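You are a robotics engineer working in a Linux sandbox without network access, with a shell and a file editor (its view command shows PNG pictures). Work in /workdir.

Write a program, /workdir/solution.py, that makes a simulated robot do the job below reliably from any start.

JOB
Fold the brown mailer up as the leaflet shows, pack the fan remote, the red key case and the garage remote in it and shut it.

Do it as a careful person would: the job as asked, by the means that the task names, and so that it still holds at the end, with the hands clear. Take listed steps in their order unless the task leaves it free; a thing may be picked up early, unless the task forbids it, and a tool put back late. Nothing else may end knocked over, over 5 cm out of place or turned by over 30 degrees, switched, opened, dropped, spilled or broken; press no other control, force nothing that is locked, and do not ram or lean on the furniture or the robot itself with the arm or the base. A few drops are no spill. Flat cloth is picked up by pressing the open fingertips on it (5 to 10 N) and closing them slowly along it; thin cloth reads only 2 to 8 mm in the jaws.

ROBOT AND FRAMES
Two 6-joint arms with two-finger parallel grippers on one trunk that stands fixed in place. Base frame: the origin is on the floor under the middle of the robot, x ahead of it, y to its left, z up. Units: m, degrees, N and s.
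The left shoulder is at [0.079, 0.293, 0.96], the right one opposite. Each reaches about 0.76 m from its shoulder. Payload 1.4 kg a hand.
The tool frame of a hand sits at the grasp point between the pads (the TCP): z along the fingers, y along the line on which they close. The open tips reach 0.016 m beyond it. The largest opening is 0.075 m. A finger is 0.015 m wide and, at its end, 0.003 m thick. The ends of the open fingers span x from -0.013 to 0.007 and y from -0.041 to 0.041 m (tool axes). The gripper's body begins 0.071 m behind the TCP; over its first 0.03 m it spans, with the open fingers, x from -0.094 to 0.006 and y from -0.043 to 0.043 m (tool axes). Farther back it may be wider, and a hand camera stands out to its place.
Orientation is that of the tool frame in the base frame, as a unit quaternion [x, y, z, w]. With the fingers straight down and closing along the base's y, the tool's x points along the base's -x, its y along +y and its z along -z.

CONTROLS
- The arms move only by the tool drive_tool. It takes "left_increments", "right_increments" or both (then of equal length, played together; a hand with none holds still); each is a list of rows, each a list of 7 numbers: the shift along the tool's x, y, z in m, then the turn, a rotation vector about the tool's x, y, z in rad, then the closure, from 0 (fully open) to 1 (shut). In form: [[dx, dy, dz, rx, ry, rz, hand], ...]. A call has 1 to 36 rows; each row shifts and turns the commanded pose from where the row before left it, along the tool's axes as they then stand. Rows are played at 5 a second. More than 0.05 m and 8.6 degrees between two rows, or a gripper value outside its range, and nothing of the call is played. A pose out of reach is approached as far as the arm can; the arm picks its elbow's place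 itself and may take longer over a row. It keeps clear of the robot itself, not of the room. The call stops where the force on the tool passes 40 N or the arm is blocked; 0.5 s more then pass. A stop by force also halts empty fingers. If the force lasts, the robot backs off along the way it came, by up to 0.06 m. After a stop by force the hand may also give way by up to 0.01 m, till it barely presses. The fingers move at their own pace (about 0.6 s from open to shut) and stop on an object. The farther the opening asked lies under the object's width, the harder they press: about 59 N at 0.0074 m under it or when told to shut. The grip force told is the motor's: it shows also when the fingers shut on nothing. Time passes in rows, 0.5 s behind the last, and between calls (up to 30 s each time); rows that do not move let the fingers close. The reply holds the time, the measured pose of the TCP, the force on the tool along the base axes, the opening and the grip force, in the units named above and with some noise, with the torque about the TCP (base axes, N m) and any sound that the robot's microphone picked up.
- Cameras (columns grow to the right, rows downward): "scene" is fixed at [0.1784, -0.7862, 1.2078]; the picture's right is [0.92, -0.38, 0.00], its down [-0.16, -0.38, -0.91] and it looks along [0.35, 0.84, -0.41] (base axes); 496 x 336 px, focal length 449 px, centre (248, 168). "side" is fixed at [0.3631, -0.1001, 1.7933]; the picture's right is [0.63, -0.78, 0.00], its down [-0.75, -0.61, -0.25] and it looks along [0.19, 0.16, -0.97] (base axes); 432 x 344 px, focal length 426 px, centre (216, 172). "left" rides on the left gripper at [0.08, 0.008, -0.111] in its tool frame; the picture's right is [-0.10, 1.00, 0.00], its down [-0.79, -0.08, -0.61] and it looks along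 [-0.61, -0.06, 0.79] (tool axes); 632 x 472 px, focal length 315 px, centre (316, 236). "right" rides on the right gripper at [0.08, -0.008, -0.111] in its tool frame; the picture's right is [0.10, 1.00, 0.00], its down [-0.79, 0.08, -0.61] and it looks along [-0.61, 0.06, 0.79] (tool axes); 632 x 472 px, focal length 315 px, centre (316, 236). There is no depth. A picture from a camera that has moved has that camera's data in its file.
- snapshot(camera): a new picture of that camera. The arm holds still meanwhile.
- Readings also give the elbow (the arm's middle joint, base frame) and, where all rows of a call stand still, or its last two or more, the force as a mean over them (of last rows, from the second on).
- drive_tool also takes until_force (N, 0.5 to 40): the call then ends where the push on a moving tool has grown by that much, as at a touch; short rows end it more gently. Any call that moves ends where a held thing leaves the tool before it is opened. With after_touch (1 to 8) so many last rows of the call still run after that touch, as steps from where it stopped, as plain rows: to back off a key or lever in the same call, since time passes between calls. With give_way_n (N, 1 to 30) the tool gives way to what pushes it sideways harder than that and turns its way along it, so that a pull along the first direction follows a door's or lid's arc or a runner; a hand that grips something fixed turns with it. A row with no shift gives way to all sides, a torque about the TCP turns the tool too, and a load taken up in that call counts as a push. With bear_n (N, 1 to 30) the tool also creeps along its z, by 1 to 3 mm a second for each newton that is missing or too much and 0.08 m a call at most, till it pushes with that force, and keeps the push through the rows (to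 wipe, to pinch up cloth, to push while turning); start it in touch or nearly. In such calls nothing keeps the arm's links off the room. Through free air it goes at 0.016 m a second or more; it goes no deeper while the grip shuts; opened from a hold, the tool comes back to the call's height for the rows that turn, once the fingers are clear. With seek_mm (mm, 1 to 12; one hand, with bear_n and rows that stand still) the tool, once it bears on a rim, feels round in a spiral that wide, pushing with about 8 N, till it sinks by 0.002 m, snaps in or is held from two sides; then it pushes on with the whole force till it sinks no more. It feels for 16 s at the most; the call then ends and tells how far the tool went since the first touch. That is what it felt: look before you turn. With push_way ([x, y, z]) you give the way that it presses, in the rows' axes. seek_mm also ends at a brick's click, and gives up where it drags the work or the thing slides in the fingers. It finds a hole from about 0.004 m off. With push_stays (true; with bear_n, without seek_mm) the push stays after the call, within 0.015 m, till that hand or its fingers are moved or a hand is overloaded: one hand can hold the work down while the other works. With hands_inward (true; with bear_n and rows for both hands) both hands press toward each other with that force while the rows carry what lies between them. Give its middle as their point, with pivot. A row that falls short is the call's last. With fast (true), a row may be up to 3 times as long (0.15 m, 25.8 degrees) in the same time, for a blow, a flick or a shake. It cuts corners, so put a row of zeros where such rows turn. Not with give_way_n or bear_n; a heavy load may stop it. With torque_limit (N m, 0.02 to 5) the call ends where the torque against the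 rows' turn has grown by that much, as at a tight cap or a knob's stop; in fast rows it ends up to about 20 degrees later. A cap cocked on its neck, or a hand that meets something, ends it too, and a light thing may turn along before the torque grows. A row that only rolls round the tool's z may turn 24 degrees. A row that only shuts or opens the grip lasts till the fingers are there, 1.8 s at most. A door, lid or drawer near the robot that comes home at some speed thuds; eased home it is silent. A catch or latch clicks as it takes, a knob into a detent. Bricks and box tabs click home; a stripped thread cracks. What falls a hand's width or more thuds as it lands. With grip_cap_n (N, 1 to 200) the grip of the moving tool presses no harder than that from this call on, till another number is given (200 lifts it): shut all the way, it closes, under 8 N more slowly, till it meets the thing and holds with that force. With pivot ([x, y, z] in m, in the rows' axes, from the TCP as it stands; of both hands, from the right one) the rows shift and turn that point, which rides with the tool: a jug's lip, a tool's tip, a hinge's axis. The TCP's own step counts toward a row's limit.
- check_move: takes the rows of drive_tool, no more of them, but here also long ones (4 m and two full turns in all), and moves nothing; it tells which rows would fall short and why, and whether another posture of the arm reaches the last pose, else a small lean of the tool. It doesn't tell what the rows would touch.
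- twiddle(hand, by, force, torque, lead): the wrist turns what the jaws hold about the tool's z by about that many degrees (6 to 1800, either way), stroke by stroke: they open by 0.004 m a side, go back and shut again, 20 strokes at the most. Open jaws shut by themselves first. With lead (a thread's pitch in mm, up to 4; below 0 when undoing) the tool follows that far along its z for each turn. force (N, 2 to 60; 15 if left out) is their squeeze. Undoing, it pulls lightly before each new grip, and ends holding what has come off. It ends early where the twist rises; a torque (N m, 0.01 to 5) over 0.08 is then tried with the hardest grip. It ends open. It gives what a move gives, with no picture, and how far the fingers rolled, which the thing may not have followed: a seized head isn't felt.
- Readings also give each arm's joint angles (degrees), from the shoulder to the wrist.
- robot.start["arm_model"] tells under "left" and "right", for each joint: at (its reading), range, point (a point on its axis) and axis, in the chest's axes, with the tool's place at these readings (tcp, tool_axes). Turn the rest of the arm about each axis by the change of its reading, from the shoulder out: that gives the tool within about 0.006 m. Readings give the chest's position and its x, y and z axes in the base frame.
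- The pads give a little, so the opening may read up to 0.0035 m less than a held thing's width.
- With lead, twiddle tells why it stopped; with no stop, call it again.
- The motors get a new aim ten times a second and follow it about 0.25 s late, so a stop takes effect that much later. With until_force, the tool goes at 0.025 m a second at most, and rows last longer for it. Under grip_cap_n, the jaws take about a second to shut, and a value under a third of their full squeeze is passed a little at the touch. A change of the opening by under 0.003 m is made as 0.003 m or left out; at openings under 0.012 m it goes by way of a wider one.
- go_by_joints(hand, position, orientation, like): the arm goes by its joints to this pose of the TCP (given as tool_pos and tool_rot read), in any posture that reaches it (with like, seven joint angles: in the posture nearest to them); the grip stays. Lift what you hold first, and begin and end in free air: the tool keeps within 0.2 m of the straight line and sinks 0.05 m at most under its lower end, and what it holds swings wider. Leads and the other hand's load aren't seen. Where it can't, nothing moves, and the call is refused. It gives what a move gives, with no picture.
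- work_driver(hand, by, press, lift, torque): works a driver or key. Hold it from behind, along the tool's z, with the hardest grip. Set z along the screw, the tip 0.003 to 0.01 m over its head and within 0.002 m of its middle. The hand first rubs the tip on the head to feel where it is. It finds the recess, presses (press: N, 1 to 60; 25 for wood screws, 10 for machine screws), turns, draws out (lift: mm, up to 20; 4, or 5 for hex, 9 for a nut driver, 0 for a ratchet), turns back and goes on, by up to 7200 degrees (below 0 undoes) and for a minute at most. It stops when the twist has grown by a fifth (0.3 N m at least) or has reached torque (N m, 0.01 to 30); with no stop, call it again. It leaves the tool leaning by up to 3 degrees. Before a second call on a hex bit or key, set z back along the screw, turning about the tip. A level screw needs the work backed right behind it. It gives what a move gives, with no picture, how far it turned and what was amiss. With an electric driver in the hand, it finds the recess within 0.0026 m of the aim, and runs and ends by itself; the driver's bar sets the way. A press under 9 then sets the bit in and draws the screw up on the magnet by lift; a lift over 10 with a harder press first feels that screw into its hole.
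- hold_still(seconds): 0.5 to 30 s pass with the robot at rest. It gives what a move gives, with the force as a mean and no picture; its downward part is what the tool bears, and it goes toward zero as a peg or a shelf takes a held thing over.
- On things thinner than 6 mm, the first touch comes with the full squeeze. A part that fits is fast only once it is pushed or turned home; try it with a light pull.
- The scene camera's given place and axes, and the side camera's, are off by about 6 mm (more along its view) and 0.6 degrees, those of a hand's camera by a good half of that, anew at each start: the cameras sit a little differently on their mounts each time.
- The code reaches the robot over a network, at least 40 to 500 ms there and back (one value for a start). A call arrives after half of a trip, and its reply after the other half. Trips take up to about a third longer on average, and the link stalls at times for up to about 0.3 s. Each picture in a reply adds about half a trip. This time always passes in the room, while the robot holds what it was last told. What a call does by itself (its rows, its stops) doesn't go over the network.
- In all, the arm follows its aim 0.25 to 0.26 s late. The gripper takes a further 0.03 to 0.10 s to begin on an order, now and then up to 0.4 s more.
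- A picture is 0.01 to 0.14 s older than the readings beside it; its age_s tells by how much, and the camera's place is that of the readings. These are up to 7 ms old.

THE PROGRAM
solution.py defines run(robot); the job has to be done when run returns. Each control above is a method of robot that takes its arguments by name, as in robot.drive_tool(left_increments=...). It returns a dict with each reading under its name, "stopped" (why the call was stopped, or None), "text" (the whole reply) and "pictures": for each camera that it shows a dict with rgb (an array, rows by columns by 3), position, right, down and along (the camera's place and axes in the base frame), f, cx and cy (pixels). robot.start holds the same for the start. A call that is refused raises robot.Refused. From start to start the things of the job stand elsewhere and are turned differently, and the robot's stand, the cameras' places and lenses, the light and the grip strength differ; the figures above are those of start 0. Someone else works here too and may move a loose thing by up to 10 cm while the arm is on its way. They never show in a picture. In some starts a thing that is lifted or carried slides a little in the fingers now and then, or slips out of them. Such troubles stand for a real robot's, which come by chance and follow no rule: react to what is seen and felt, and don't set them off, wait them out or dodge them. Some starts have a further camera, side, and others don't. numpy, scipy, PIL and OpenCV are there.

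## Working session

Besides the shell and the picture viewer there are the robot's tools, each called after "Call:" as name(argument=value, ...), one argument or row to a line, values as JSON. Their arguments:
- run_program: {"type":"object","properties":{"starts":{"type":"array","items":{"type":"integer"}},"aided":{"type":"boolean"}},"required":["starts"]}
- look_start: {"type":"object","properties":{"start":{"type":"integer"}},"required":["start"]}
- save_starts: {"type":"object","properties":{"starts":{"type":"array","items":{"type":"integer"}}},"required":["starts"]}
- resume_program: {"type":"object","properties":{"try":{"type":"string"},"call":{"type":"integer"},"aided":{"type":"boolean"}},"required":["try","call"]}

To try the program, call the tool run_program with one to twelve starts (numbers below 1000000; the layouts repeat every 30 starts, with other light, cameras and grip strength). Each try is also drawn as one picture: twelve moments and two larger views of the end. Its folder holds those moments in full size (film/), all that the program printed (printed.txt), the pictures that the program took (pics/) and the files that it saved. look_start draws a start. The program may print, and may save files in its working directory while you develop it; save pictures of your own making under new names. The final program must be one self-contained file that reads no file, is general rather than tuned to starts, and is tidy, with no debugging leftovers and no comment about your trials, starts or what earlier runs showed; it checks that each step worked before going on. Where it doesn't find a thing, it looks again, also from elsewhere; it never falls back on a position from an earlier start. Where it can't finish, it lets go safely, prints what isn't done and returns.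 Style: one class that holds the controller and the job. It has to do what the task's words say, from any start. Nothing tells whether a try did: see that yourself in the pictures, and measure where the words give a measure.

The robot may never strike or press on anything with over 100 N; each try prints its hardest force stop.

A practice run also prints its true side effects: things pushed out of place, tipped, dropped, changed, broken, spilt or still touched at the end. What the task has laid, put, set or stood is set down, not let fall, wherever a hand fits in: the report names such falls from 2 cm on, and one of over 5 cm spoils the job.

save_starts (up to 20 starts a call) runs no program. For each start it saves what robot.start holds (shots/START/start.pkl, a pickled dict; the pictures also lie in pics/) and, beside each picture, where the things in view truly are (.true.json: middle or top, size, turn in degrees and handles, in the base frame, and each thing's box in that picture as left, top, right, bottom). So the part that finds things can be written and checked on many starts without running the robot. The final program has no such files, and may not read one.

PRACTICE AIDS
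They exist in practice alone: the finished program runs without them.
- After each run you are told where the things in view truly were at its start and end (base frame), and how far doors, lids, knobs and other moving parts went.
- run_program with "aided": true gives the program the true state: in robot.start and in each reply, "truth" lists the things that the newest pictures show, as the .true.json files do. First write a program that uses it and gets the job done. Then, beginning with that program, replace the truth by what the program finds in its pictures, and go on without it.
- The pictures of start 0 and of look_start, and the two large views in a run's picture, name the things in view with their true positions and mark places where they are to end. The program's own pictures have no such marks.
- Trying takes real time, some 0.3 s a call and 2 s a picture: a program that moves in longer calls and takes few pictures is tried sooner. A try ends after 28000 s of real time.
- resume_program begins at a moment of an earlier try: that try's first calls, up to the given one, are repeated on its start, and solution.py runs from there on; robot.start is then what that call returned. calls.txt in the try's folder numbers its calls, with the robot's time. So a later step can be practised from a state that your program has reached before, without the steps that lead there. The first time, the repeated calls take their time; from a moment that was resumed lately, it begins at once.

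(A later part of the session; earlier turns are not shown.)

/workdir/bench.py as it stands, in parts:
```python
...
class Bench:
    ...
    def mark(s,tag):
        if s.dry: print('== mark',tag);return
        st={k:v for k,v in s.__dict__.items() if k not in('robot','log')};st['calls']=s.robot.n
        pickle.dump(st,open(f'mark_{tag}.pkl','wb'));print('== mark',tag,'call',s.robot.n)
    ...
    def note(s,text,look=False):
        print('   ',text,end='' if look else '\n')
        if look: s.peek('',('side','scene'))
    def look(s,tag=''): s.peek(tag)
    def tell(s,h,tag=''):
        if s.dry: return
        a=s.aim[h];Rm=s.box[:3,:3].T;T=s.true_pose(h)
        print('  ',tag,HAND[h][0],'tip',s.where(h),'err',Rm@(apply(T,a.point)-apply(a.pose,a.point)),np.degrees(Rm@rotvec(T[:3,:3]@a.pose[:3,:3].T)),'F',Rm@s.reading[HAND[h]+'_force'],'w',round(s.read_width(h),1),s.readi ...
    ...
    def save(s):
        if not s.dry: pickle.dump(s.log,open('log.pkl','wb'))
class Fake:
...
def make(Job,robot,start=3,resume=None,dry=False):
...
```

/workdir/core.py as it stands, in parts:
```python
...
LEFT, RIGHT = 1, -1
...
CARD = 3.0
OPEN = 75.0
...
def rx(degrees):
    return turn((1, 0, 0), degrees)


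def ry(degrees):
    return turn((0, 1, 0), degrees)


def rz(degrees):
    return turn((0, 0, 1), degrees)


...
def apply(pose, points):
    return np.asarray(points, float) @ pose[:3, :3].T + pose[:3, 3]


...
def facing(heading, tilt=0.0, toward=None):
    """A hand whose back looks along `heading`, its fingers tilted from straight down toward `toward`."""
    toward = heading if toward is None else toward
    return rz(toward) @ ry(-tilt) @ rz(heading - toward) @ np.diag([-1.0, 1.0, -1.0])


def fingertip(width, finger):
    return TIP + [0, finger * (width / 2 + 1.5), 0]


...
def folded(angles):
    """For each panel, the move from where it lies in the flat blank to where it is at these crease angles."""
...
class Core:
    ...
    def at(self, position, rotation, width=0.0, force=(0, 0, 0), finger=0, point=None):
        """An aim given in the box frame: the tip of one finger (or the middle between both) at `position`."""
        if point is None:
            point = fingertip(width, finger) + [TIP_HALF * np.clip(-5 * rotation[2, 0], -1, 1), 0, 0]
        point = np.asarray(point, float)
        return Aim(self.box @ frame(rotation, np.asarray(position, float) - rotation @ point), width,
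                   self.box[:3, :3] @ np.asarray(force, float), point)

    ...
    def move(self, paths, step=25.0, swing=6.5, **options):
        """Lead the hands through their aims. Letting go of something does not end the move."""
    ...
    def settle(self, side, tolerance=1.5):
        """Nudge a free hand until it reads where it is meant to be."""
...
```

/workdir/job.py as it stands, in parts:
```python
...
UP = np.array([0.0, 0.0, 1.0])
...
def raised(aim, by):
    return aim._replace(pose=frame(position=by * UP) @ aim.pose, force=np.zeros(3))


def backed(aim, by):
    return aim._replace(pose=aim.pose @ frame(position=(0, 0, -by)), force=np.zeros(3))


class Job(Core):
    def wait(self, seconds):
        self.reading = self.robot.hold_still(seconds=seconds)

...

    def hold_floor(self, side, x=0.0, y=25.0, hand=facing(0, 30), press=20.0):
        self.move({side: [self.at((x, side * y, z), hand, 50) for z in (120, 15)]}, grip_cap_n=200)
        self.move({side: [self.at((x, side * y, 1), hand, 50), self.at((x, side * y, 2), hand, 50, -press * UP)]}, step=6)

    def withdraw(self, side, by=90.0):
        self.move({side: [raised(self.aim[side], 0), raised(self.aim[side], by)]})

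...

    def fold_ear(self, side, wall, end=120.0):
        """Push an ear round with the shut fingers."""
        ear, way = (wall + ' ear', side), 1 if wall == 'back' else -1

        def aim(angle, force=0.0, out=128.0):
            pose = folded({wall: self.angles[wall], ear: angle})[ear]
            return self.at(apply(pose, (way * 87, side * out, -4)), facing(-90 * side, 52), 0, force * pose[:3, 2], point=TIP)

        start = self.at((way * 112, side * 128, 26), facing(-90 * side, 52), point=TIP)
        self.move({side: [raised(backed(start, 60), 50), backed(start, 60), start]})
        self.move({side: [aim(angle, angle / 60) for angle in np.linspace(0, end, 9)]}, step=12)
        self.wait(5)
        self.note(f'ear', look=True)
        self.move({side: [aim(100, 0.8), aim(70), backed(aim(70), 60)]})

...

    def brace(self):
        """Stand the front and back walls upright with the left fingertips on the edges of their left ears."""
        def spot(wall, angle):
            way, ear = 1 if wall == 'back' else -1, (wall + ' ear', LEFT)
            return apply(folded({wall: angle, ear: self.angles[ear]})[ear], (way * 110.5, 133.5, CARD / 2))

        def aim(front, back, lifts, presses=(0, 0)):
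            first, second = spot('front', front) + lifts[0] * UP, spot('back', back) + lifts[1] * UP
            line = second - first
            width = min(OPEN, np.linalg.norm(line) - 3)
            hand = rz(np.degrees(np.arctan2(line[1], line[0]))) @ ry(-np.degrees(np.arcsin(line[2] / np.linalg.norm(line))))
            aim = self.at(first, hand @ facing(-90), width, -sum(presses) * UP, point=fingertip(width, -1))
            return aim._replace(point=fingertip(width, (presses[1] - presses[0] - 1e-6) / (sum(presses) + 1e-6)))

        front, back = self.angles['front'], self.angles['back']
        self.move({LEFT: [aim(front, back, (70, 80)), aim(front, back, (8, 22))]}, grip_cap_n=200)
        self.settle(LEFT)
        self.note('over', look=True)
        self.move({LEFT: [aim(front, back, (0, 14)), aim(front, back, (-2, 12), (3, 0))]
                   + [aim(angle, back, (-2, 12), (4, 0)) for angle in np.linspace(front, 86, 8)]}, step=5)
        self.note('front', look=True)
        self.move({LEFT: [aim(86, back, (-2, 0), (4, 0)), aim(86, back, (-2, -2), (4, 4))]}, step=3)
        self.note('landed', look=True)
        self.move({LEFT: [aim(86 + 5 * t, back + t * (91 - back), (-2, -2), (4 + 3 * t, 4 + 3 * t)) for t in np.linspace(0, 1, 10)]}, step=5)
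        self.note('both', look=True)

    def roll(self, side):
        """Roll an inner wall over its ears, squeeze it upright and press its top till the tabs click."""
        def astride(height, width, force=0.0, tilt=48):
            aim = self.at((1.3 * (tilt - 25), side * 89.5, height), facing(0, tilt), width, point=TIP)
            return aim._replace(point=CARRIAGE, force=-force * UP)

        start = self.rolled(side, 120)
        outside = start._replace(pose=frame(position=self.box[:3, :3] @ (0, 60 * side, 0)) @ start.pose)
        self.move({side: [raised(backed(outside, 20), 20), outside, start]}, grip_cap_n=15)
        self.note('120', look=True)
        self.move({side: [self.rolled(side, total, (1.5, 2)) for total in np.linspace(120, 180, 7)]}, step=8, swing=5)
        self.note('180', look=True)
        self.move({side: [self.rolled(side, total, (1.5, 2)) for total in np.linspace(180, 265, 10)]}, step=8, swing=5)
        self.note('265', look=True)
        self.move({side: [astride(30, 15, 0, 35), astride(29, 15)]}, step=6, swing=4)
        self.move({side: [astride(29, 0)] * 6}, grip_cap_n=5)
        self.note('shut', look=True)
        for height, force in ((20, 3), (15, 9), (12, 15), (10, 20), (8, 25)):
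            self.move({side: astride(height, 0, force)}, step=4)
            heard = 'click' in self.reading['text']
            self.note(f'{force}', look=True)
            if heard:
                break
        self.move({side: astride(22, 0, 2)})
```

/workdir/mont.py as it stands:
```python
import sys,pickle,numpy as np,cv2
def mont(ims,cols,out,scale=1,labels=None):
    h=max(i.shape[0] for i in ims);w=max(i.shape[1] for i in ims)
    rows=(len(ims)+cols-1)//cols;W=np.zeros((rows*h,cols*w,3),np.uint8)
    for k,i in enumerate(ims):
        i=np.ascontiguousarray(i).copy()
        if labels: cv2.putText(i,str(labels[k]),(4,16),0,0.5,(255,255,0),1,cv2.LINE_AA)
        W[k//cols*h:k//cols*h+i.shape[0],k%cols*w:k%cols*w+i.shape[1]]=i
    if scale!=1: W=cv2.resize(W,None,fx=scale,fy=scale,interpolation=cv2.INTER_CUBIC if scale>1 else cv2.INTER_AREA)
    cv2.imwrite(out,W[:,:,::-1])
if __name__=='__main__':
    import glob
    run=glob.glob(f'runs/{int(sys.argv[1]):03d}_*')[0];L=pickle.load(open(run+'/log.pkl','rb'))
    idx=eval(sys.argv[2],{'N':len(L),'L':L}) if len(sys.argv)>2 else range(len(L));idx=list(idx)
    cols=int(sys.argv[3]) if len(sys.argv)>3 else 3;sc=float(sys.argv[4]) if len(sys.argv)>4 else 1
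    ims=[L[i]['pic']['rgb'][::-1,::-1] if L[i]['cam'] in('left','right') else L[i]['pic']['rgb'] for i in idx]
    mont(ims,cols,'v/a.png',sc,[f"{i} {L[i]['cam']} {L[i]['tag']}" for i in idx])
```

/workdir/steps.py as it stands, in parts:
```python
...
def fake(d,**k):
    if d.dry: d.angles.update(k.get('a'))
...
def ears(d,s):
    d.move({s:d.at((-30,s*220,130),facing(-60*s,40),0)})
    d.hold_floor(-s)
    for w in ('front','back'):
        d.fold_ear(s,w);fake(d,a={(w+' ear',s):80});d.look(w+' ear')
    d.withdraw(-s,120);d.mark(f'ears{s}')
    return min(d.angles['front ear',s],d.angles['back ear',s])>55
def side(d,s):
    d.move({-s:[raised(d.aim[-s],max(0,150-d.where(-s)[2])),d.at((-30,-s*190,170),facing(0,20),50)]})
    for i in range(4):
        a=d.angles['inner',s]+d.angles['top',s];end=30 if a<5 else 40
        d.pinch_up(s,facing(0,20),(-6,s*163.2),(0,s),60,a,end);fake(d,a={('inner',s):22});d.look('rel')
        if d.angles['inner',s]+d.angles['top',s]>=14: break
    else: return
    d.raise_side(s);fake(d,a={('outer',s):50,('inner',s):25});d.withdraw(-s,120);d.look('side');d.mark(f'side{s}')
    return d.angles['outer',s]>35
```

Call:
resume_program(
  try="050_start3",
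  call=160,
  aided=true,
)

```text
start 3: the program ran to its end; ended at 569 s after 120 calls; force stops 0; side effects: parcel left side is still touched; parcel left front ear is still touched; picture: runs/051_start3/film.png
truly, at the start (base frame, m): brown mailer middle [0.422, -0.046, 0.741], turned -88.0 degrees; fan remote middle [0.529, 0.18, 0.748], turned -78.0 degrees; brown mailer inside top [0.426, -0.046, 0.743], turned -88.0 degrees; red key case middle [0.342, -0.4, 0.748], turned 69.0 degrees; garage remote middle [0.316, 0.246, 0.748], turned 164.0 degrees; brown mailer right front ear middle [0.337, -0.165, 0.741], turned to -0.0 degrees (shut 90.0, open 0.0); brown mailer front wall middle [0.332, -0.049, 0.741], turned to 0.0 degrees (shut 90.0, open 0.0); brown mailer left front ear middle [0.328, 0.067, 0.741], turned to -0.0 degrees (shut 90.0, open 0.0); brown mailer right outer wall middle [0.427, -0.171, 0.741], turned to -0.0 degrees (shut 90.0, open 0.0); brown mailer right wall top middle [0.428, -0.206, 0.741], turned to 0.0 degrees (shut 90.0, open 0.0); brown mailer left wall top middle [0.416, 0.114, 0.741], turned to 0.0 degrees (shut 90.0, open 0.0); brown mailer left outer wall middle [0.417, 0.079, 0.741], turned to -0.0 degrees (shut 90.0, open 0.0); brown mailer left inner wall middle [0.415, 0.148, 0.741], turned to 0.0 degrees (shut 90.0, open 0.0); brown mailer right inner wall middle [0.429, -0.24, 0.741], turned to 0.0 degrees (shut 90.0, open 0.0); brown mailer right back ear middle [0.515, -0.159, 0.741], turned to 0.0 degrees (shut 90.0, open 0.0); brown mailer back wall middle [0.513, -0.042, 0.741], turned to -0.0 degrees (shut 90.0, open 0.0)
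truly, at the end (base frame, m): brown mailer middle [0.405, -0.067, 0.743], turned -67.0 degrees; fan remote middle [0.529, 0.18, 0.748], turned -78.0 degrees; brown mailer inside top [0.408, -0.065, 0.745], turned -67.0 degrees; red key case middle [0.342, -0.4, 0.748], turned 69.0 degrees; garage remote middle [0.316, 0.246, 0.748], turned 164.0 degrees; brown mailer left wall top middle [0.343, 0.077, 0.762], turned to 1.0 degrees (shut 90.0, open 0.0); brown mailer left outer wall middle [0.356, 0.047, 0.751], turned to 18.9 degrees (shut 90.0, open 0.0); brown mailer left inner wall middle [0.333, 0.1, 0.785], turned to 27.0 degrees (shut 90.0, open 0.0); brown mailer left front ear middle [0.31, 0.011, 0.777], turned to 46.7 degrees (shut 90.0, open 0.0); brown mailer left back ear middle [0.421, 0.056, 0.778], turned to 53.3 degrees (shut 90.0, open 0.0); brown mailer right inner wall middle [0.461, -0.199, 0.83], turned to 26.2 degrees (shut 90.0, open 0.0); brown mailer right wall top middle [0.458, -0.191, 0.797], turned to 0.6 degrees (shut 90.0, open 0.0); brown mailer right front ear middle [0.396, -0.178, 0.784], turned to 69.3 degrees (shut 90.0, open 0.0); brown mailer left lid wing middle [0.491, 0.087, 0.831], turned to -0.0 degrees (shut 90.0, open 0.0); brown mailer right outer wall middle [0.449, -0.171, 0.77], turned to 49.6 degrees (shut 90.0, open 0.0); brown mailer front wall middle [0.337, -0.095, 0.771], turned to 61.4 degrees (shut 90.0, open 0.0)
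truly, parts that move: brown mailer right front ear turns from 90 (shut) to 0 (open) degrees: -0 at the start, -0 to 119.5 on the way, 69.3 at the end; brown mailer front wall turns from 90 (shut) to 0 (open) degrees: 0 at the start, 0 to 106.1 on the way, 61.4 at the end; brown mailer left front ear turns from 90 (shut) to 0 (open) degrees: -0 at the start, -0 to 120.3 on the way, 46.7 at the end; brown mailer right outer wall turns from 90 (shut) to 0 (open) degrees: -0 at the start, -4.3 to 101.1 on the way, 49.6 at the end; brown mailer right wall top turns from 90 (shut) to 0 (open) degrees: 0 at the start, -4.3 to 6.6 on the way, 0.6 at the end; brown mailer left wall top turns from 90 (shut) to 0 (open) degrees: 0 at the start, -1.4 to 6.2 on the way, 1 at the end; brown mailer left outer wall turns from 90 (shut) to 0 (open) degrees: -0 at the start, -0.1 to 101.6 on the way, 18.9 at the end; brown mailer left inner wall turns from 90 (shut) to 0 (open) degrees: 0 at the start, 0 to 52.2 on the way, 27 at the end
  w 58.5 inside -2.7
    w 56.2  [1]  t 377.1 FW55 LFE72 LBE67 LI31 RFE69 RBE70 RT1 | ([0.418, -0.037, 0.742], 2.0, 0)
  [2] rel t 382.6 LFE70 LBE67 LT-1 LI10 RFE69 RBE70 RT1 | ([0.413, -0.042, 0.742], 5.0, 0)
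    w 58.1 inside -4.6
    w 57.0  [4]  t 408.4 FW55 LFE87 LBE67 LI52 RFE69 RBE70 RT1 | ([0.413, -0.039, 0.742], 5.0, 0)
  [5] rel t 414.0 LFE70 LBE67 LI26 RFE69 RBE70 RT1 | ([0.408, -0.052, 0.742], 10.0, 0)
    lifted  [7]  t 430.9 FW55 BW51 LFE70 LBE67 LO6 LT6 LI40 RFE69 RBE70 RT1 | ([0.409, -0.052, 0.741], 10.0, 0)
    lifted  [9]  t 433.9 FW55 BW51 LFE70 LBE67 LO36 LT2 LI28 RFE69 RBE70 RT1 | ([0.41, -0.056, 0.741], 9.0, 0)
    pushed  [11]  t 442.4 FW55 BW51 LFE110 LBE108 LO102 LT1 LI28 RFE69 RBE70 | ([0.414, -0.064, 0.741], 7.0, 0)
  [12] side t 448.4 FW55 BW50 LFE70 LBE67 LO57 LT1 LI28 RFE69 RBE70 | ([0.414, -0.064, 0.741], 7.0, 0)
== mark side1 call 212
    w 56.2 inside -2.1
    w 56.2  [14]  t 477.1 LFE70 LBE67 LO56 LT1 LI28 RFE69 RBE69 RI32 RW1 | ([0.414, -0.064, 0.742], 7.0, 0)
  [15] rel t 482.6 LFE70 LBE67 LO56 LT1 LI28 RFE69 RBE69 RT-1 RI11 RW1 | ([0.412, -0.06, 0.742], 5.0, 0)
    w 55.9 inside -3.7
    w 50.0  [17]  t 508.5 LFE70 LBE67 LO55 LT1 LI27 RFE76 RBE65 RT2 RI51 RW1 | ([0.404, -0.058, 0.742], 9.0, 0)
  [18] rel t 514.0 LFE70 LBE66 LO54 LT1 LI27 RFE69 RBE56 RT-2 RI20 RW1 | ([0.383, -0.05, 0.742], 11.0, 0)
    lifted  [20]  t 531.2 FW61 BW48 LFE70 LBE66 LO54 LT1 RFE69 RBE56 RO6 RT7 RI40 | ([0.383, -0.05, 0.741], 11.0, 0)
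    lifted  [22]  t 534.0 FW61 BW48 LFE70 LBE66 LO54 LT1 RFE69 RBE56 RO41 RT2 RI27 | ([0.383, -0.049, 0.741], 11.0, 0)
    pushed  [24]  t 542.6 FW54 BW48 LFE70 LBE66 LO54 LT1 RFE109 RBE106 RO101 RI26 | ([0.383, -0.049, 0.741], 11.0, 0)
  [25] side t 548.5 FW54 LFE70 LBE66 LO54 LT1 LI27 RFE70 RBE70 RO56 RI26 | ([0.383, -0.049, 0.741], 11.0, 0)
== mark side-1 call 264
    over  [27]  t 557.4 FW54 BW48 LFE70 LBE66 LO54 LT1 LI27 RO56 RI26 | ([0.383, -0.049, 0.741], 11.0, 0)
    front  [29]  t 561.4 FW82 BW48 LFE61 LBE66 LO19 LT1 LI27 RO50 RI26 | ([0.383, -0.048, 0.756], 11.0, 9)
    landed  [31]  t 564.0 BW48 LFE48 LBE48 LO31 LT1 LI27 RFE70 RO50 RI26 | ([0.394, -0.058, 0.765], 17.0, 15)
    both  [33]  t 567.7 FW61 LFE47 LBE53 LO19 LT1 LI27 RFE69 RO50 RI26 | ([0.405, -0.067, 0.744], 23.0, 1)
    l tip [ -3.  143.7  22.1] err [ -8.9  12.7 -28.4] [2.9 2.6 0.1] F [-3.3  6.   3.1] w 48.8 0.0
  [34] braced t 567.7 FW61 LFE47 LBE53 LO19 LT1 LI27 RFE69 RO50 RI26 | ([0.405, -0.067, 0.744], 23.0, 1)
== mark braced call 280
```

```bash
cd /workdir && python3 mont.py 51 "[4,7,11,24,27,29]" 3 0.85
```

```text
(no output)
```

View /workdir/v/a.png

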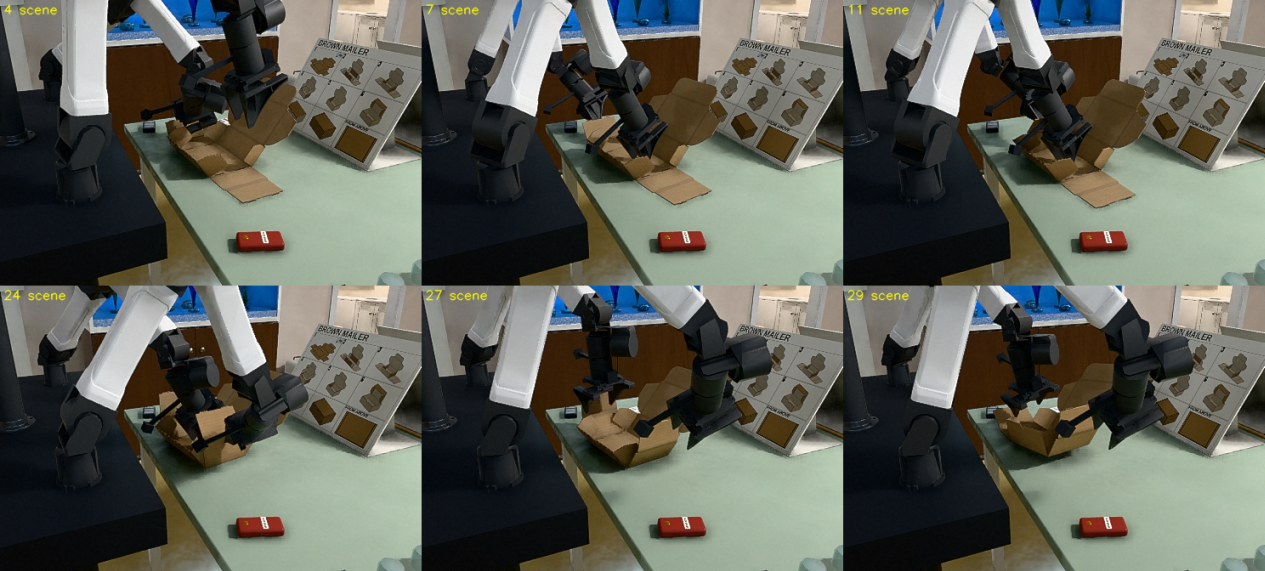

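```bash
cd /workdir && python3 - <<'E'
s=open('job.py').read()
a=s.index("    def brace");b=s.index("    def roll(self")
s=s[:a]+'''    def brace(self):
        """Stand the front and back walls upright with the left fingertips on the edges of their left ears."""
        def spot(wall, share):
            way, ear = 1 if wall == 'back' else -1, (wall + ' ear', LEFT)
            angles = {wall: np.interp(share, [0, 1, 2], [self.angles[wall], 86, 91]),
                      ear: np.interp(share, [0, 1, 2], [self.angles[ear], 85, 110])}
            return apply(folded(angles)[ear], (way * 111, 132.5, CARD / 2))

        def aim(front, back, lifts, presses=(0, 0), inward=0.0):
            first, second = spot('front', front) + lifts[0] * UP, spot('back', back) + lifts[1] * UP
            line = second - first
            width = min(OPEN, np.linalg.norm(line) - 3)
            hand = rz(np.degrees(np.arctan2(line[1], line[0]))) @ ry(-np.degrees(np.arcsin(line[2] / np.linalg.norm(line))))
            aim = self.at(first, hand @ facing(-90, 8), width, (0, -inward, -sum(presses)), point=fingertip(width, -1))
            return aim._replace(point=fingertip(width, (presses[1] - presses[0] - 1e-6) / (sum(presses) + 1e-6)))

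        self.move({LEFT: aim(0, 0, (70, 80))}, grip_cap_n=200)
        self.hold_floor(RIGHT, 0, 52, rx(6) @ facing(0, 30), 12, 24)
        self.move({LEFT: aim(0, 0, (8, 22))})
        self.settle(LEFT)
        self.note('over', look=True)
        self.move({LEFT: [aim(0, 0, (0, 14)), aim(0, 0, (-2, 12), (3, 0))]
                   + [aim(share, 0, (-2, 12), (4, 0), 0.7 * share) for share in np.linspace(0, 1, 8)]}, step=5)
        self.note('front', look=True)
        self.move({LEFT: [aim(1, 0, (-2, 0), (4, 0), 0.7), aim(1, 0, (-2, -2), (4, 4), 0.7)]}, step=3)
        self.note('landed', look=True)
        self.move({LEFT: [aim(1, share, (-2, -2), (4 + 2 * share,) * 2, 0.7 + 0.7 * share) for share in np.linspace(0, 1, 8)]}, step=5)
        self.note('up', look=True)
        self.move({LEFT: [aim(1 + share, 1 + share, (-2, -2), (6 + 2 * share,) * 2, 1.4 + 1.6 * share) for share in np.linspace(0, 1, 6)]}, step=5)
        self.note('both', look=True)

'''+s[b:]
a=s.index("    def hold_floor");b=s.index("    def withdraw")
s=s[:a]+'''    def hold_floor(self, side, x=0.0, y=25.0, hand=facing(0, 30), press=20.0, width=50.0):
        self.move({side: [self.at((x, side * y, z), hand, width) for z in (130, 15)]}, grip_cap_n=200)
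        self.move({side: [self.at((x, side * y, 1), hand, width), self.at((x, side * y, 2), hand, width, -press * UP)]}, step=6)

'''+s[b:]
open('job.py','w').write(s)
E
cat > solution.py <<'E'
import sys; sys.path.insert(0,'/workdir')
from steps import *
def run(robot,dry=False):
    d=make(Job,robot,3,resume=(51,'side-1'),dry=dry)
    try: job(d)
    finally: d.save()
def job(d):
    d.move({-1:[raised(d.aim[-1],70),d.at((-20,-200,170),rx(10)@facing(0,25),50)]})
    d.brace();d.tell(1);fake(d,a={'front':90,'back':90})
    d.withdraw(-1,140);d.move({-1:d.at((-20,-200,170),rx(30)@facing(0,25),50)});d.look('braced');d.mark('braced')
    if min(d.angles['front'],d.angles['back'])<84: return
    d.roll(-1);d.look('rolled');d.mark('rolled-1')
if __name__=='__main__': run(Fake(),True)
E
python3 solution.py | grep -E "WARN|Err|mark|line" | cut -c1-170 | head -14
```

```text
  WARN 267 HANDS 9 ('w2', 'w2')
  WARN 270 HANDS 1 ('w2', 'w2')
  WARN 271 HANDS 9 ('w2', 'w2')
  WARN 272 HANDS 9 ('w2', 'w2')
  WARN 273 HANDS 3 ('w2', 'w2')
  WARN 274 HANDS -11 ('w2', 'plate'); touch r RFE -0 fing-1
== mark braced
  WARN 276 touch r RI -1 fing-1; touch r RT 0 fing-1
  WARN 277 touch r RT -1 fing-1; touch r RI -1 plate; touch r RO 2 fing-1; touch r RFE 2 fing-1
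  WARN 278 touch r RI -1 fing-1; touch r RFE -1 fing-1; touch r RBE -0 fing-1; HANDS 5 ('w2', 'w2')
  WARN 279 HANDS 11 ('w2', 'w2'); touch r RFE -1 fing-1; touch r RBE -1 fing-1; touch r RI 0 plate
  WARN 280 touch r RBE 1 fing-1; touch r RI 0 plate
  WARN 281 touch r RFE -0 fing-1; touch r RBE -1 fing-1; touch r RI -1 plate
  WARN 282 touch r RFE -0 fing-1; touch r RBE -1 fing-1; touch r RI -1 plate
```

```bash
cd /workdir && sed -i 's/hand @ facing(-90, 8), width/hand @ facing(-90, 16), width/; s/self.hold_floor(RIGHT, 0, 52, rx(6) @ facing(0, 30), 12, 24)/self.hold_floor(RIGHT, 0, 52, rx(8) @ facing(0, 30), 12, 24)/' job.py && sed -i 's/d.withdraw(-1,140);d.move({-1:d.at((-20,-200,170),rx(30)@facing(0,25),50)})/d.move({-1:[raised(d.aim[-1],0),d.at((-10,-62,75),rx(12)@facing(0,30),24),d.at((-20,-100,135),rx(25)@facing(0,25),24),d.at((-20,-200,170),rx(30)@facing(0,25),50)]})/' solution.py && python3 solution.py | grep -E "WARN|Err|mark|line" | cut -c1-170 | head -8
```

```text
  WARN 268 touch r RFE 2 plate
  WARN 269 touch r RFE 2 plate
  WARN 270 touch r RFE 2 plate; touch l LFE 2 fing-1
  WARN 271 touch r RFE 2 plate
  WARN 272 touch r RFE 2 plate
  WARN 273 touch r RFE 2 plate
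  WARN 274 touch r RFE -0 fing-1
== mark braced
```

Call:
resume_program(
  try="051_start3",
  call=264,
  aided=true,
)

```text
start 3: the program ran to its end; ended at 582 s after 23 calls; force stops 0; side effects: parcel left front ear is still touched; picture: runs/052_start3/film.png
truly, at the start (base frame, m): brown mailer middle [0.422, -0.046, 0.741], turned -88.0 degrees; fan remote middle [0.529, 0.18, 0.748], turned -78.0 degrees; brown mailer inside top [0.426, -0.046, 0.743], turned -88.0 degrees; red key case middle [0.342, -0.4, 0.748], turned 69.0 degrees; garage remote middle [0.316, 0.246, 0.748], turned 164.0 degrees; brown mailer right front ear middle [0.337, -0.165, 0.741], turned to -0.0 degrees (shut 90.0, open 0.0); brown mailer front wall middle [0.332, -0.049, 0.741], turned to 0.0 degrees (shut 90.0, open 0.0); brown mailer left front ear middle [0.328, 0.067, 0.741], turned to -0.0 degrees (shut 90.0, open 0.0); brown mailer right outer wall middle [0.427, -0.171, 0.741], turned to -0.0 degrees (shut 90.0, open 0.0); brown mailer right wall top middle [0.428, -0.206, 0.741], turned to 0.0 degrees (shut 90.0, open 0.0); brown mailer left wall top middle [0.416, 0.114, 0.741], turned to 0.0 degrees (shut 90.0, open 0.0); brown mailer left outer wall middle [0.417, 0.079, 0.741], turned to -0.0 degrees (shut 90.0, open 0.0); brown mailer left inner wall middle [0.415, 0.148, 0.741], turned to 0.0 degrees (shut 90.0, open 0.0); brown mailer right inner wall middle [0.429, -0.24, 0.741], turned to 0.0 degrees (shut 90.0, open 0.0); brown mailer right back ear middle [0.515, -0.159, 0.741], turned to 0.0 degrees (shut 90.0, open 0.0); brown mailer back wall middle [0.513, -0.042, 0.741], turned to -0.0 degrees (shut 90.0, open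 0.0)
truly, at the end (base frame, m): brown mailer middle [0.386, -0.048, 0.741], turned -79.0 degrees; fan remote middle [0.529, 0.18, 0.748], turned -78.0 degrees; brown mailer inside top [0.39, -0.047, 0.743], turned -79.0 degrees; red key case middle [0.342, -0.4, 0.748], turned 69.0 degrees; garage remote middle [0.316, 0.246, 0.748], turned 164.0 degrees; brown mailer left outer wall middle [0.365, 0.065, 0.764], turned to 46.3 degrees (shut 90.0, open 0.0); brown mailer left back ear middle [0.428, 0.064, 0.78], turned to 63.0 degrees (shut 90.0, open 0.0); brown mailer left wall top middle [0.36, 0.089, 0.79], turned to 1.0 degrees (shut 90.0, open 0.0); brown mailer left front ear middle [0.339, 0.029, 0.771], turned to 101.5 degrees (shut 90.0, open 0.0); brown mailer left inner wall middle [0.358, 0.099, 0.822], turned to 27.4 degrees (shut 90.0, open 0.0); brown mailer back wall middle [0.465, -0.033, 0.765], turned to 47.8 degrees (shut 90.0, open 0.0); brown mailer front wall middle [0.329, -0.059, 0.773], turned to 92.4 degrees (shut 90.0, open 0.0); brown mailer left lid wing middle [0.505, 0.082, 0.831], turned to -0.0 degrees (shut 90.0, open 0.0); brown mailer lid middle [0.524, -0.022, 0.831], turned to -0.1 degrees (shut 90.0, open 0.0); brown mailer right inner wall middle [0.422, -0.235, 0.756], turned to 26.1 degrees (shut 90.0, open 0.0); brown mailer right front ear middle [0.371, -0.154, 0.771], turned to 63.9 degrees (shut 90.0, open 0.0)
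truly, parts that move: brown mailer right front ear turns from 90 (shut) to 0 (open) degrees: -0 at the start, -0 to 109.1 on the way, 63.9 at the end; brown mailer front wall turns from 90 (shut) to 0 (open) degrees: 0 at the start, 0 to 92.4 on the way, 92.4 at the end; brown mailer left front ear turns from 90 (shut) to 0 (open) degrees: -0 at the start, -0 to 109.8 on the way, 101.5 at the end; brown mailer right outer wall turns from 90 (shut) to 0 (open) degrees: -0 at the start, -0.2 to 101.1 on the way, 0.4 at the end; brown mailer right wall top turns from 90 (shut) to 0 (open) degrees: 0 at the start, -4.3 to 6.6 on the way, 0.6 at the end; brown mailer left wall top turns from 90 (shut) to 0 (open) degrees: 0 at the start, -1.4 to 6.2 on the way, 1 at the end; brown mailer left outer wall turns from 90 (shut) to 0 (open) degrees: -0 at the start, -0.1 to 101.6 on the way, 46.3 at the end; brown mailer left inner wall turns from 90 (shut) to 0 (open) degrees: 0 at the start, 0 to 52.2 on the way, 27.4 at the end
    over  [1]  t 564.3 FW54 BW48 LFE70 LBE66 LO54 LT1 LI27 RFE69 RBE70 RO56 | ([0.386, -0.048, 0.741], 11.0, 0)
    front  [3]  t 568.7 FW84 BW48 LFE94 LBE66 LO46 LT1 LI27 RFE70 RBE70 RO24 | ([0.386, -0.048, 0.741], 11.0, 0)
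    landed  [5]  t 571.1 FW85 BW48 LFE94 LBE65 LO46 LT1 LI27 RFE70 RBE70 RO22 | ([0.386, -0.048, 0.741], 11.0, 0)
    up  [7]  t 574.3 FW90 BW48 LFE90 LBE63 LO46 LT1 LI27 RFE67 RBE70 RO7 | ([0.386, -0.048, 0.741], 11.0, 0)
    both  [9]  t 577.1 FW92 BW48 LFE101 LBE63 LO46 LT1 LI27 RFE64 RBE70 | ([0.386, -0.048, 0.741], 11.0, 0)
    l tip [12.6 80.1 44. ] err [12.6  4.7 -6.8] [ 0.7 -2.   0.5] F [ 0.8  6.4 13.6] w 33.7 0.0
  [10] braced t 581.7 FW92 BW48 LFE102 LBE63 LO46 LT1 LI27 RFE64 RI26 | ([0.386, -0.048, 0.741], 11.0, 0)
== mark braced call 287
```

```bash
cd /workdir && python3 - <<'E'
s=open('job.py').read()
s=s.replace("def fold_ear(self, side, wall, end=120.0):","def fold_ear(self, side, wall, end=155.0):")
s=s.replace("""        self.move({side: [aim(angle, angle / 60) for angle in np.linspace(0, end, 9)]}, step=12)
        self.wait(5)
        self.note(f'ear', look=True)
        self.move({side: [aim(100, 0.8), aim(70), backed(aim(70), 60)]})""","""        self.move({side: [aim(angle, angle / 60) for angle in np.linspace(0, end, 11)]}, step=12)
        self.wait(5)
        self.note(f'ear', look=True)
        self.move({side: [aim(130, 1.2), aim(105, 0.4), aim(80), backed(aim(80), 60)]})""")
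open('job.py','w').write(s)
E
cat > solution.py <<'E'
import sys; sys.path.insert(0,'/workdir')
from steps import *
def run(robot,dry=False):
    d=make(Job,robot,3,resume=(50,'front'),dry=dry)
    try: job(d)
    finally: d.save()
def job(d):
    ears(d,-1) and ears(d,1)
if __name__=='__main__': run(Fake(),True)
E
python3 solution.py | grep -E "WARN|Err|mark|line" | cut -c1-170 | head -14
```

```text
  WARN 129 touch r RFE -1 fing-1
  WARN 133 touch r RW 3 fing-1; touch r RBE -1 fing-1
== mark ears-1
  WARN 141 touch l LFE -1 fing+1
  WARN 145 touch l LBE -1 fing-1
== mark ears1
```

Call:
resume_program(
  try="050_start3",
  call=124,
  aided=true,
)

```text
start 3: the program ran to its end; ended at 351 s after 36 calls; force stops 0; side effects: none; picture: runs/053_start3/film.png
truly, at the start (base frame, m): brown mailer middle [0.422, -0.046, 0.741], turned -88.0 degrees; fan remote middle [0.529, 0.18, 0.748], turned -78.0 degrees; brown mailer inside top [0.426, -0.046, 0.743], turned -88.0 degrees; red key case middle [0.342, -0.4, 0.748], turned 69.0 degrees; garage remote middle [0.316, 0.246, 0.748], turned 164.0 degrees; brown mailer right front ear middle [0.337, -0.165, 0.741], turned to -0.0 degrees (shut 90.0, open 0.0); brown mailer front wall middle [0.332, -0.049, 0.741], turned to 0.0 degrees (shut 90.0, open 0.0); brown mailer left front ear middle [0.328, 0.067, 0.741], turned to -0.0 degrees (shut 90.0, open 0.0); brown mailer right outer wall middle [0.427, -0.171, 0.741], turned to -0.0 degrees (shut 90.0, open 0.0); brown mailer right wall top middle [0.428, -0.206, 0.741], turned to 0.0 degrees (shut 90.0, open 0.0); brown mailer left wall top middle [0.416, 0.114, 0.741], turned to 0.0 degrees (shut 90.0, open 0.0); brown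 mailer left outer wall middle [0.417, 0.079, 0.741], turned to -0.0 degrees (shut 90.0, open 0.0); brown mailer left inner wall middle [0.415, 0.148, 0.741], turned to 0.0 degrees (shut 90.0, open 0.0); brown mailer right inner wall middle [0.429, -0.24, 0.741], turned to 0.0 degrees (shut 90.0, open 0.0); brown mailer right back ear middle [0.515, -0.159, 0.741], turned to 0.0 degrees (shut 90.0, open 0.0); brown mailer back wall middle [0.513, -0.042, 0.741], turned to -0.0 degrees (shut 90.0, open 0.0)
truly, at the end (base frame, m): brown mailer middle [0.418, -0.038, 0.741], turned -88.0 degrees; fan remote middle [0.529, 0.18, 0.748], turned -78.0 degrees; brown mailer inside top [0.422, -0.038, 0.743], turned -88.0 degrees; red key case middle [0.342, -0.4, 0.748], turned 69.0 degrees; garage remote middle [0.316, 0.246, 0.748], turned 164.0 degrees; brown mailer left back ear middle [0.478, 0.053, 0.781], turned to 91.5 degrees (shut 90.0, open 0.0); brown mailer left wall top middle [0.413, 0.121, 0.742], turned to -0.0 degrees (shut 90.0, open 0.0); brown mailer left inner wall middle [0.412, 0.156, 0.742], turned to -0.0 degrees (shut 90.0, open 0.0); brown mailer left outer wall middle [0.414, 0.087, 0.742], turned to 0.3 degrees (shut 90.0, open 0.0); brown mailer left lid wing middle [0.56, 0.072, 0.826], turned to -0.0 degrees (shut 90.0, open 0.0); brown mailer right front ear middle [0.362, -0.127, 0.781], turned to 96.6 degrees (shut 90.0, open 0.0); brown mailer front wall middle [0.339, -0.041, 0.765], turned to 49.0 degrees (shut 90.0, open 0.0); brown mailer right back ear middle [0.484, -0.125, 0.781], turned to 91.7 degrees (shut 90.0, open 0.0); brown mailer left front ear middle [0.356, 0.044, 0.781], turned to 101.6 degrees (shut 90.0, open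 0.0); brown mailer back wall middle [0.5, -0.036, 0.763], turned to 44.0 degrees (shut 90.0, open 0.0); brown mailer lid middle [0.563, -0.034, 0.826], turned to 0.5 degrees (shut 90.0, open 0.0)
truly, parts that move: brown mailer right front ear turns from 90 (shut) to 0 (open) degrees: -0 at the start, -0 to 163.8 on the way, 96.6 at the end; brown mailer front wall turns from 90 (shut) to 0 (open) degrees: 0 at the start, 0 to 106.1 on the way, 49 at the end; brown mailer left front ear turns from 90 (shut) to 0 (open) degrees: -0 at the start, -0 to 172 on the way, 101.6 at the end; brown mailer right outer wall turns from 90 (shut) to 0 (open) degrees: -0 at the start, -4.3 to 0.1 on the way, 0 at the end; brown mailer right wall top turns from 90 (shut) to 0 (open) degrees: 0 at the start, 0 to 3.2 on the way, 1 at the end; brown mailer left wall top turns from 90 (shut) to 0 (open) degrees: 0 at the start, 0 to 0 on the way, -0 at the end; brown mailer left outer wall turns from 90 (shut) to 0 (open) degrees: -0 at the start, -0 to 1.1 on the way, 0.3 at the end; brown mailer left inner wall turns from 90 (shut) to 0 (open) degrees: 0 at the start, 0 to 0 on the way, -0 at the end
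    ear  [1]  t 284.2 FW51 BW56 LFE1 RFE164 RBE6 RT1 | ([0.418, -0.038, 0.741], 2.0, 0)
  [2] front ear t 287.0 FW51 BW56 LFE1 RFE97 RBE6 RT1 | ([0.418, -0.038, 0.741], 2.0, 0)
    ear  [4]  t 299.7 FW51 BW45 LFE1 RFE97 RBE156 RT1 RW1 | ([0.418, -0.038, 0.741], 2.0, 0)
  [5] back ear t 302.6 FW51 BW45 LFE1 RFE97 RBE92 RT1 RW1 | ([0.418, -0.038, 0.741], 2.0, 0)
== mark ears-1 call 142
    ear  [7]  t 328.9 FW47 BW45 LFE172 RFE97 RBE92 RT1 | ([0.418, -0.038, 0.741], 2.0, 0)
  [8] front ear t 331.7 FW49 BW45 LFE102 RFE97 RBE92 RT1 | ([0.418, -0.038, 0.741], 2.0, 0)
    ear  [10]  t 344.4 FW49 BW44 LFE102 LBE155 RFE97 RBE92 | ([0.418, -0.038, 0.741], 2.0, 0)
  [11] back ear t 347.2 FW49 BW44 LFE102 LBE92 RFE97 RBE92 | ([0.418, -0.038, 0.741], 2.0, 0)
== mark ears1 call 160
```

```bash
cd /workdir && python3 - <<'E'
s=open('job.py').read()
a=s.index("    def brace");b=s.index("    def roll(self")
s=s[:a]+'''    def brace(self):
        """Stand the front and back walls upright with the left fingertips on the edges of their left ears."""
        def spot(wall, angle, bend=0.0, lift=-2.0):
            way, ear = 1 if wall == 'back' else -1, (wall + ' ear', LEFT)
            angles = {wall: angle, ear: self.angles[ear] + bend * (112 - self.angles[ear])}
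            return apply(folded(angles)[ear], (way * 110, 134.4, CARD / 2)) + lift * UP

        def aim(front, back, presses=(0, 0), inward=0.0):
            line = back - front
            width = min(OPEN, np.linalg.norm(line) - 3)
            hand = rz(np.degrees(np.arctan2(line[1], line[0]))) @ ry(-np.degrees(np.arcsin(line[2] / np.linalg.norm(line))))
            anchor, finger = (front, -1) if front[2] < back[2] else (back, 1)
            aim = self.at(anchor, hand @ facing(-90, 14), width, (0, -inward, -sum(presses)), point=fingertip(width, finger))
            return aim._replace(point=fingertip(width, (presses[1] - presses[0]) / (sum(presses) + 1e-6)))

        front, back = self.angles['front'], self.angles['back']
        self.move({LEFT: aim(spot('front', front, 0, 70), spot('back', back, 0, 80))}, grip_cap_n=200)
        self.hold_floor(RIGHT, 0, 52, rx(8) @ facing(0, 30), 12, 24)
        if back < 52:
            over = spot('front', front, 0, 22)
            self.move({LEFT: aim(spot('front', front, 0, 32), spot('back', back, 0, 8))})
            self.settle(LEFT)
            self.move({LEFT: [aim(over, spot('back', back, 0, 0))]
                       + [aim(over, spot('back', angle), (0, 4)) for angle in (*np.linspace(back, 72, 5), 58)]
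                       + [aim(over, spot('back', 58, 0, 0)), aim(over, spot('back', 58, 0, 20))]}, step=5)
            self.note('nudged', look=True)
            back = self.angles['back']
        over = spot('back', back, 0, 12)
        self.move({LEFT: aim(spot('front', front, 0, 8), over + 10 * UP)})
        self.settle(LEFT)
        self.move({LEFT: [aim(spot('front', front, 0, 0), over)]
                   + [aim(spot('front', angle), over, (4, 0)) for angle in np.linspace(front, 88, 8)]}, step=5)
        self.note('front', look=True)
        self.move({LEFT: [aim(spot('front', 88), spot('back', back, 0, 0), (4, 0))]
                   + [aim(spot('front', 88), spot('back', angle), (5, 5)) for angle in np.linspace(back, 88, 8)]}, step=4)
        self.note('up', look=True)
        self.move({LEFT: [aim(spot('front', 88 + 3 * t, t), spot('back', 88 + 3 * t, t), (5 + 3 * t,) * 2, 2 * t)
                          for t in np.linspace(0, 1, 5)]}, step=4)
        self.note('both', look=True)

'''+s[b:]
open('job.py','w').write(s)
s=open('steps.py').read()
s=s.replace("end=30 if a<5 else 40","end=40")
s+='''def brace(d):
    d.move({-1:[raised(d.aim[-1],70),d.at((-20,-200,170),rx(10)@facing(0,25),50)]})
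    d.brace();d.tell(1);fake(d,a={'front':90,'back':90})
    d.move({-1:[raised(d.aim[-1],0),d.at((-10,-62,75),rx(12)@facing(0,30),24),d.at((-20,-100,135),rx(25)@facing(0,25),24),d.at((-20,-200,170),rx(30)@facing(0,25),50)]});d.look('braced');d.mark('braced')
    return min(d.angles['front'],d.angles['back'])>84
'''
open('steps.py','w').write(s)
E
cat > solution.py <<'E'
import sys; sys.path.insert(0,'/workdir')
from steps import *
def run(robot,dry=False):
    d=make(Job,robot,3,resume=(53,'ears1'),dry=dry)
    try: job(d)
    finally: d.save()
def job(d):
    if not(side(d,1) and side(d,-1) and brace(d)): return
    d.roll(-1);d.look('rolled');d.mark('rolled-1')
if __name__=='__main__': run(Fake(),True)
E
python3 solution.py | grep -E "WARN|Err|mark|line" | cut -c1-170 | head -30
```

```text
  WARN 169 touch l LBE -1 fing-1; touch l LO -1 fing-1
  WARN 170 touch l LBE -1 fing-1; touch l LO -1 fing-1
  WARN 171 touch l LFE -1 fing-1
  WARN 175 touch l LI -1 fing+1
== mark side1
  WARN 189 touch r RBE -1 fing+1; touch r RO -1 fing+1
  WARN 190 touch r RBE -1 fing+1; touch r RO -1 fing+1
  WARN 191 touch r RFE -0 fing+1
  WARN 195 touch r RI -1 fing-1
== mark side-1
  WARN 203 touch r RFE 2 fing-1
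  WARN 204 touch r RFE -1 fing-1
  WARN 205 touch r RFE 1 fing-1
  WARN 206 touch r RFE 1 fing-1
  WARN 207 touch r RFE 1 fing-1
  WARN 208 touch r RFE 1 fing-1
  WARN 209 touch r RFE 1 fing-1
  WARN 210 touch r RFE 1 fing-1
  WARN 211 touch l LFE 1 fing-1; touch r RFE -1 fing-1; touch r RBE 0 fing-1
== mark braced
  WARN 212 touch l LFE 1 fing-1; touch r RT 2 fing-1; touch r RI -1 fing-1
  WARN 213 touch l LFE 1 fing-1; touch r RI -1 fing-1
  WARN 214 touch l LFE 1 fing-1; touch r RI -1 fing-1; touch r RFE 1 fing+1
  WARN 215 touch l LFE 1 fing-1; touch r RFE 1 fing+1
  WARN 216 touch l LFE 1 fing-1; touch r RBE -1 fing-1
  WARN 217 touch l LFE 1 fing-1; touch r RBE -1 fing-1; touch r RFE 2 fing-1
  WARN 218 touch l LFE 1 fing-1; touch r RFE 1 fing-1; touch r RBE -1 fing-1
  WARN 219 touch l LFE 1 fing-1; touch r RFE 1 plate; touch r RBE -1 fing-1
  WARN 220 touch l LFE 1 fing-1; touch r RFE 0 plate; touch r RBE -1 fing-1
  WARN 221 touch l LFE 1 fing-1; touch r RFE 0 plate; touch r RBE -1 fing-1; touch r RO 2 fing-1
```

```bash
cd /workdir && sed -i 's/self.hold_floor(RIGHT, 0, 52, rx(8) @ facing(0, 30), 12, 24)/self.hold_floor(RIGHT, 0, 40, rx(7) @ facing(0, 30), 12, 16)/' job.py && sed -i 's/d.at((-10,-62,75),rx(12)@facing(0,30),24),d.at((-20,-100,135),rx(25)@facing(0,25),24)/d.at((-5,-48,75),rx(14)@facing(0,30),16),d.at((-20,-90,135),rx(25)@facing(0,25),16)/; s/end=40/end=37/' steps.py && python3 solution.py | grep -E "WARN|Err|mark|line" | cut -c1-170 | sed -n 11,20p
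```

```text
  WARN 203 HANDS 7 ('plate', 'w2')
  WARN 204 HANDS 10 ('plate', 'w2'); touch r RFE 1 fing-1
  WARN 205 HANDS 7 ('plate', 'w2'); touch r RFE 1 fing-1
  WARN 206 touch r RFE 1 fing-1; HANDS 10 ('plate', 'w2')
  WARN 207 HANDS 13 ('plate', 'w2'); touch r RFE 1 fing-1
  WARN 208 touch r RFE 1 fing-1; HANDS 9 ('w2', 'w2')
  WARN 209 touch r RFE 1 fing-1; HANDS 14 ('w2', 'w2')
  WARN 210 touch r RFE 1 fing-1; HANDS 10 ('plate', 'plate')
  WARN 211 HANDS 10 ('plate', 'plate'); touch l LFE 1 fing-1
== mark braced
```

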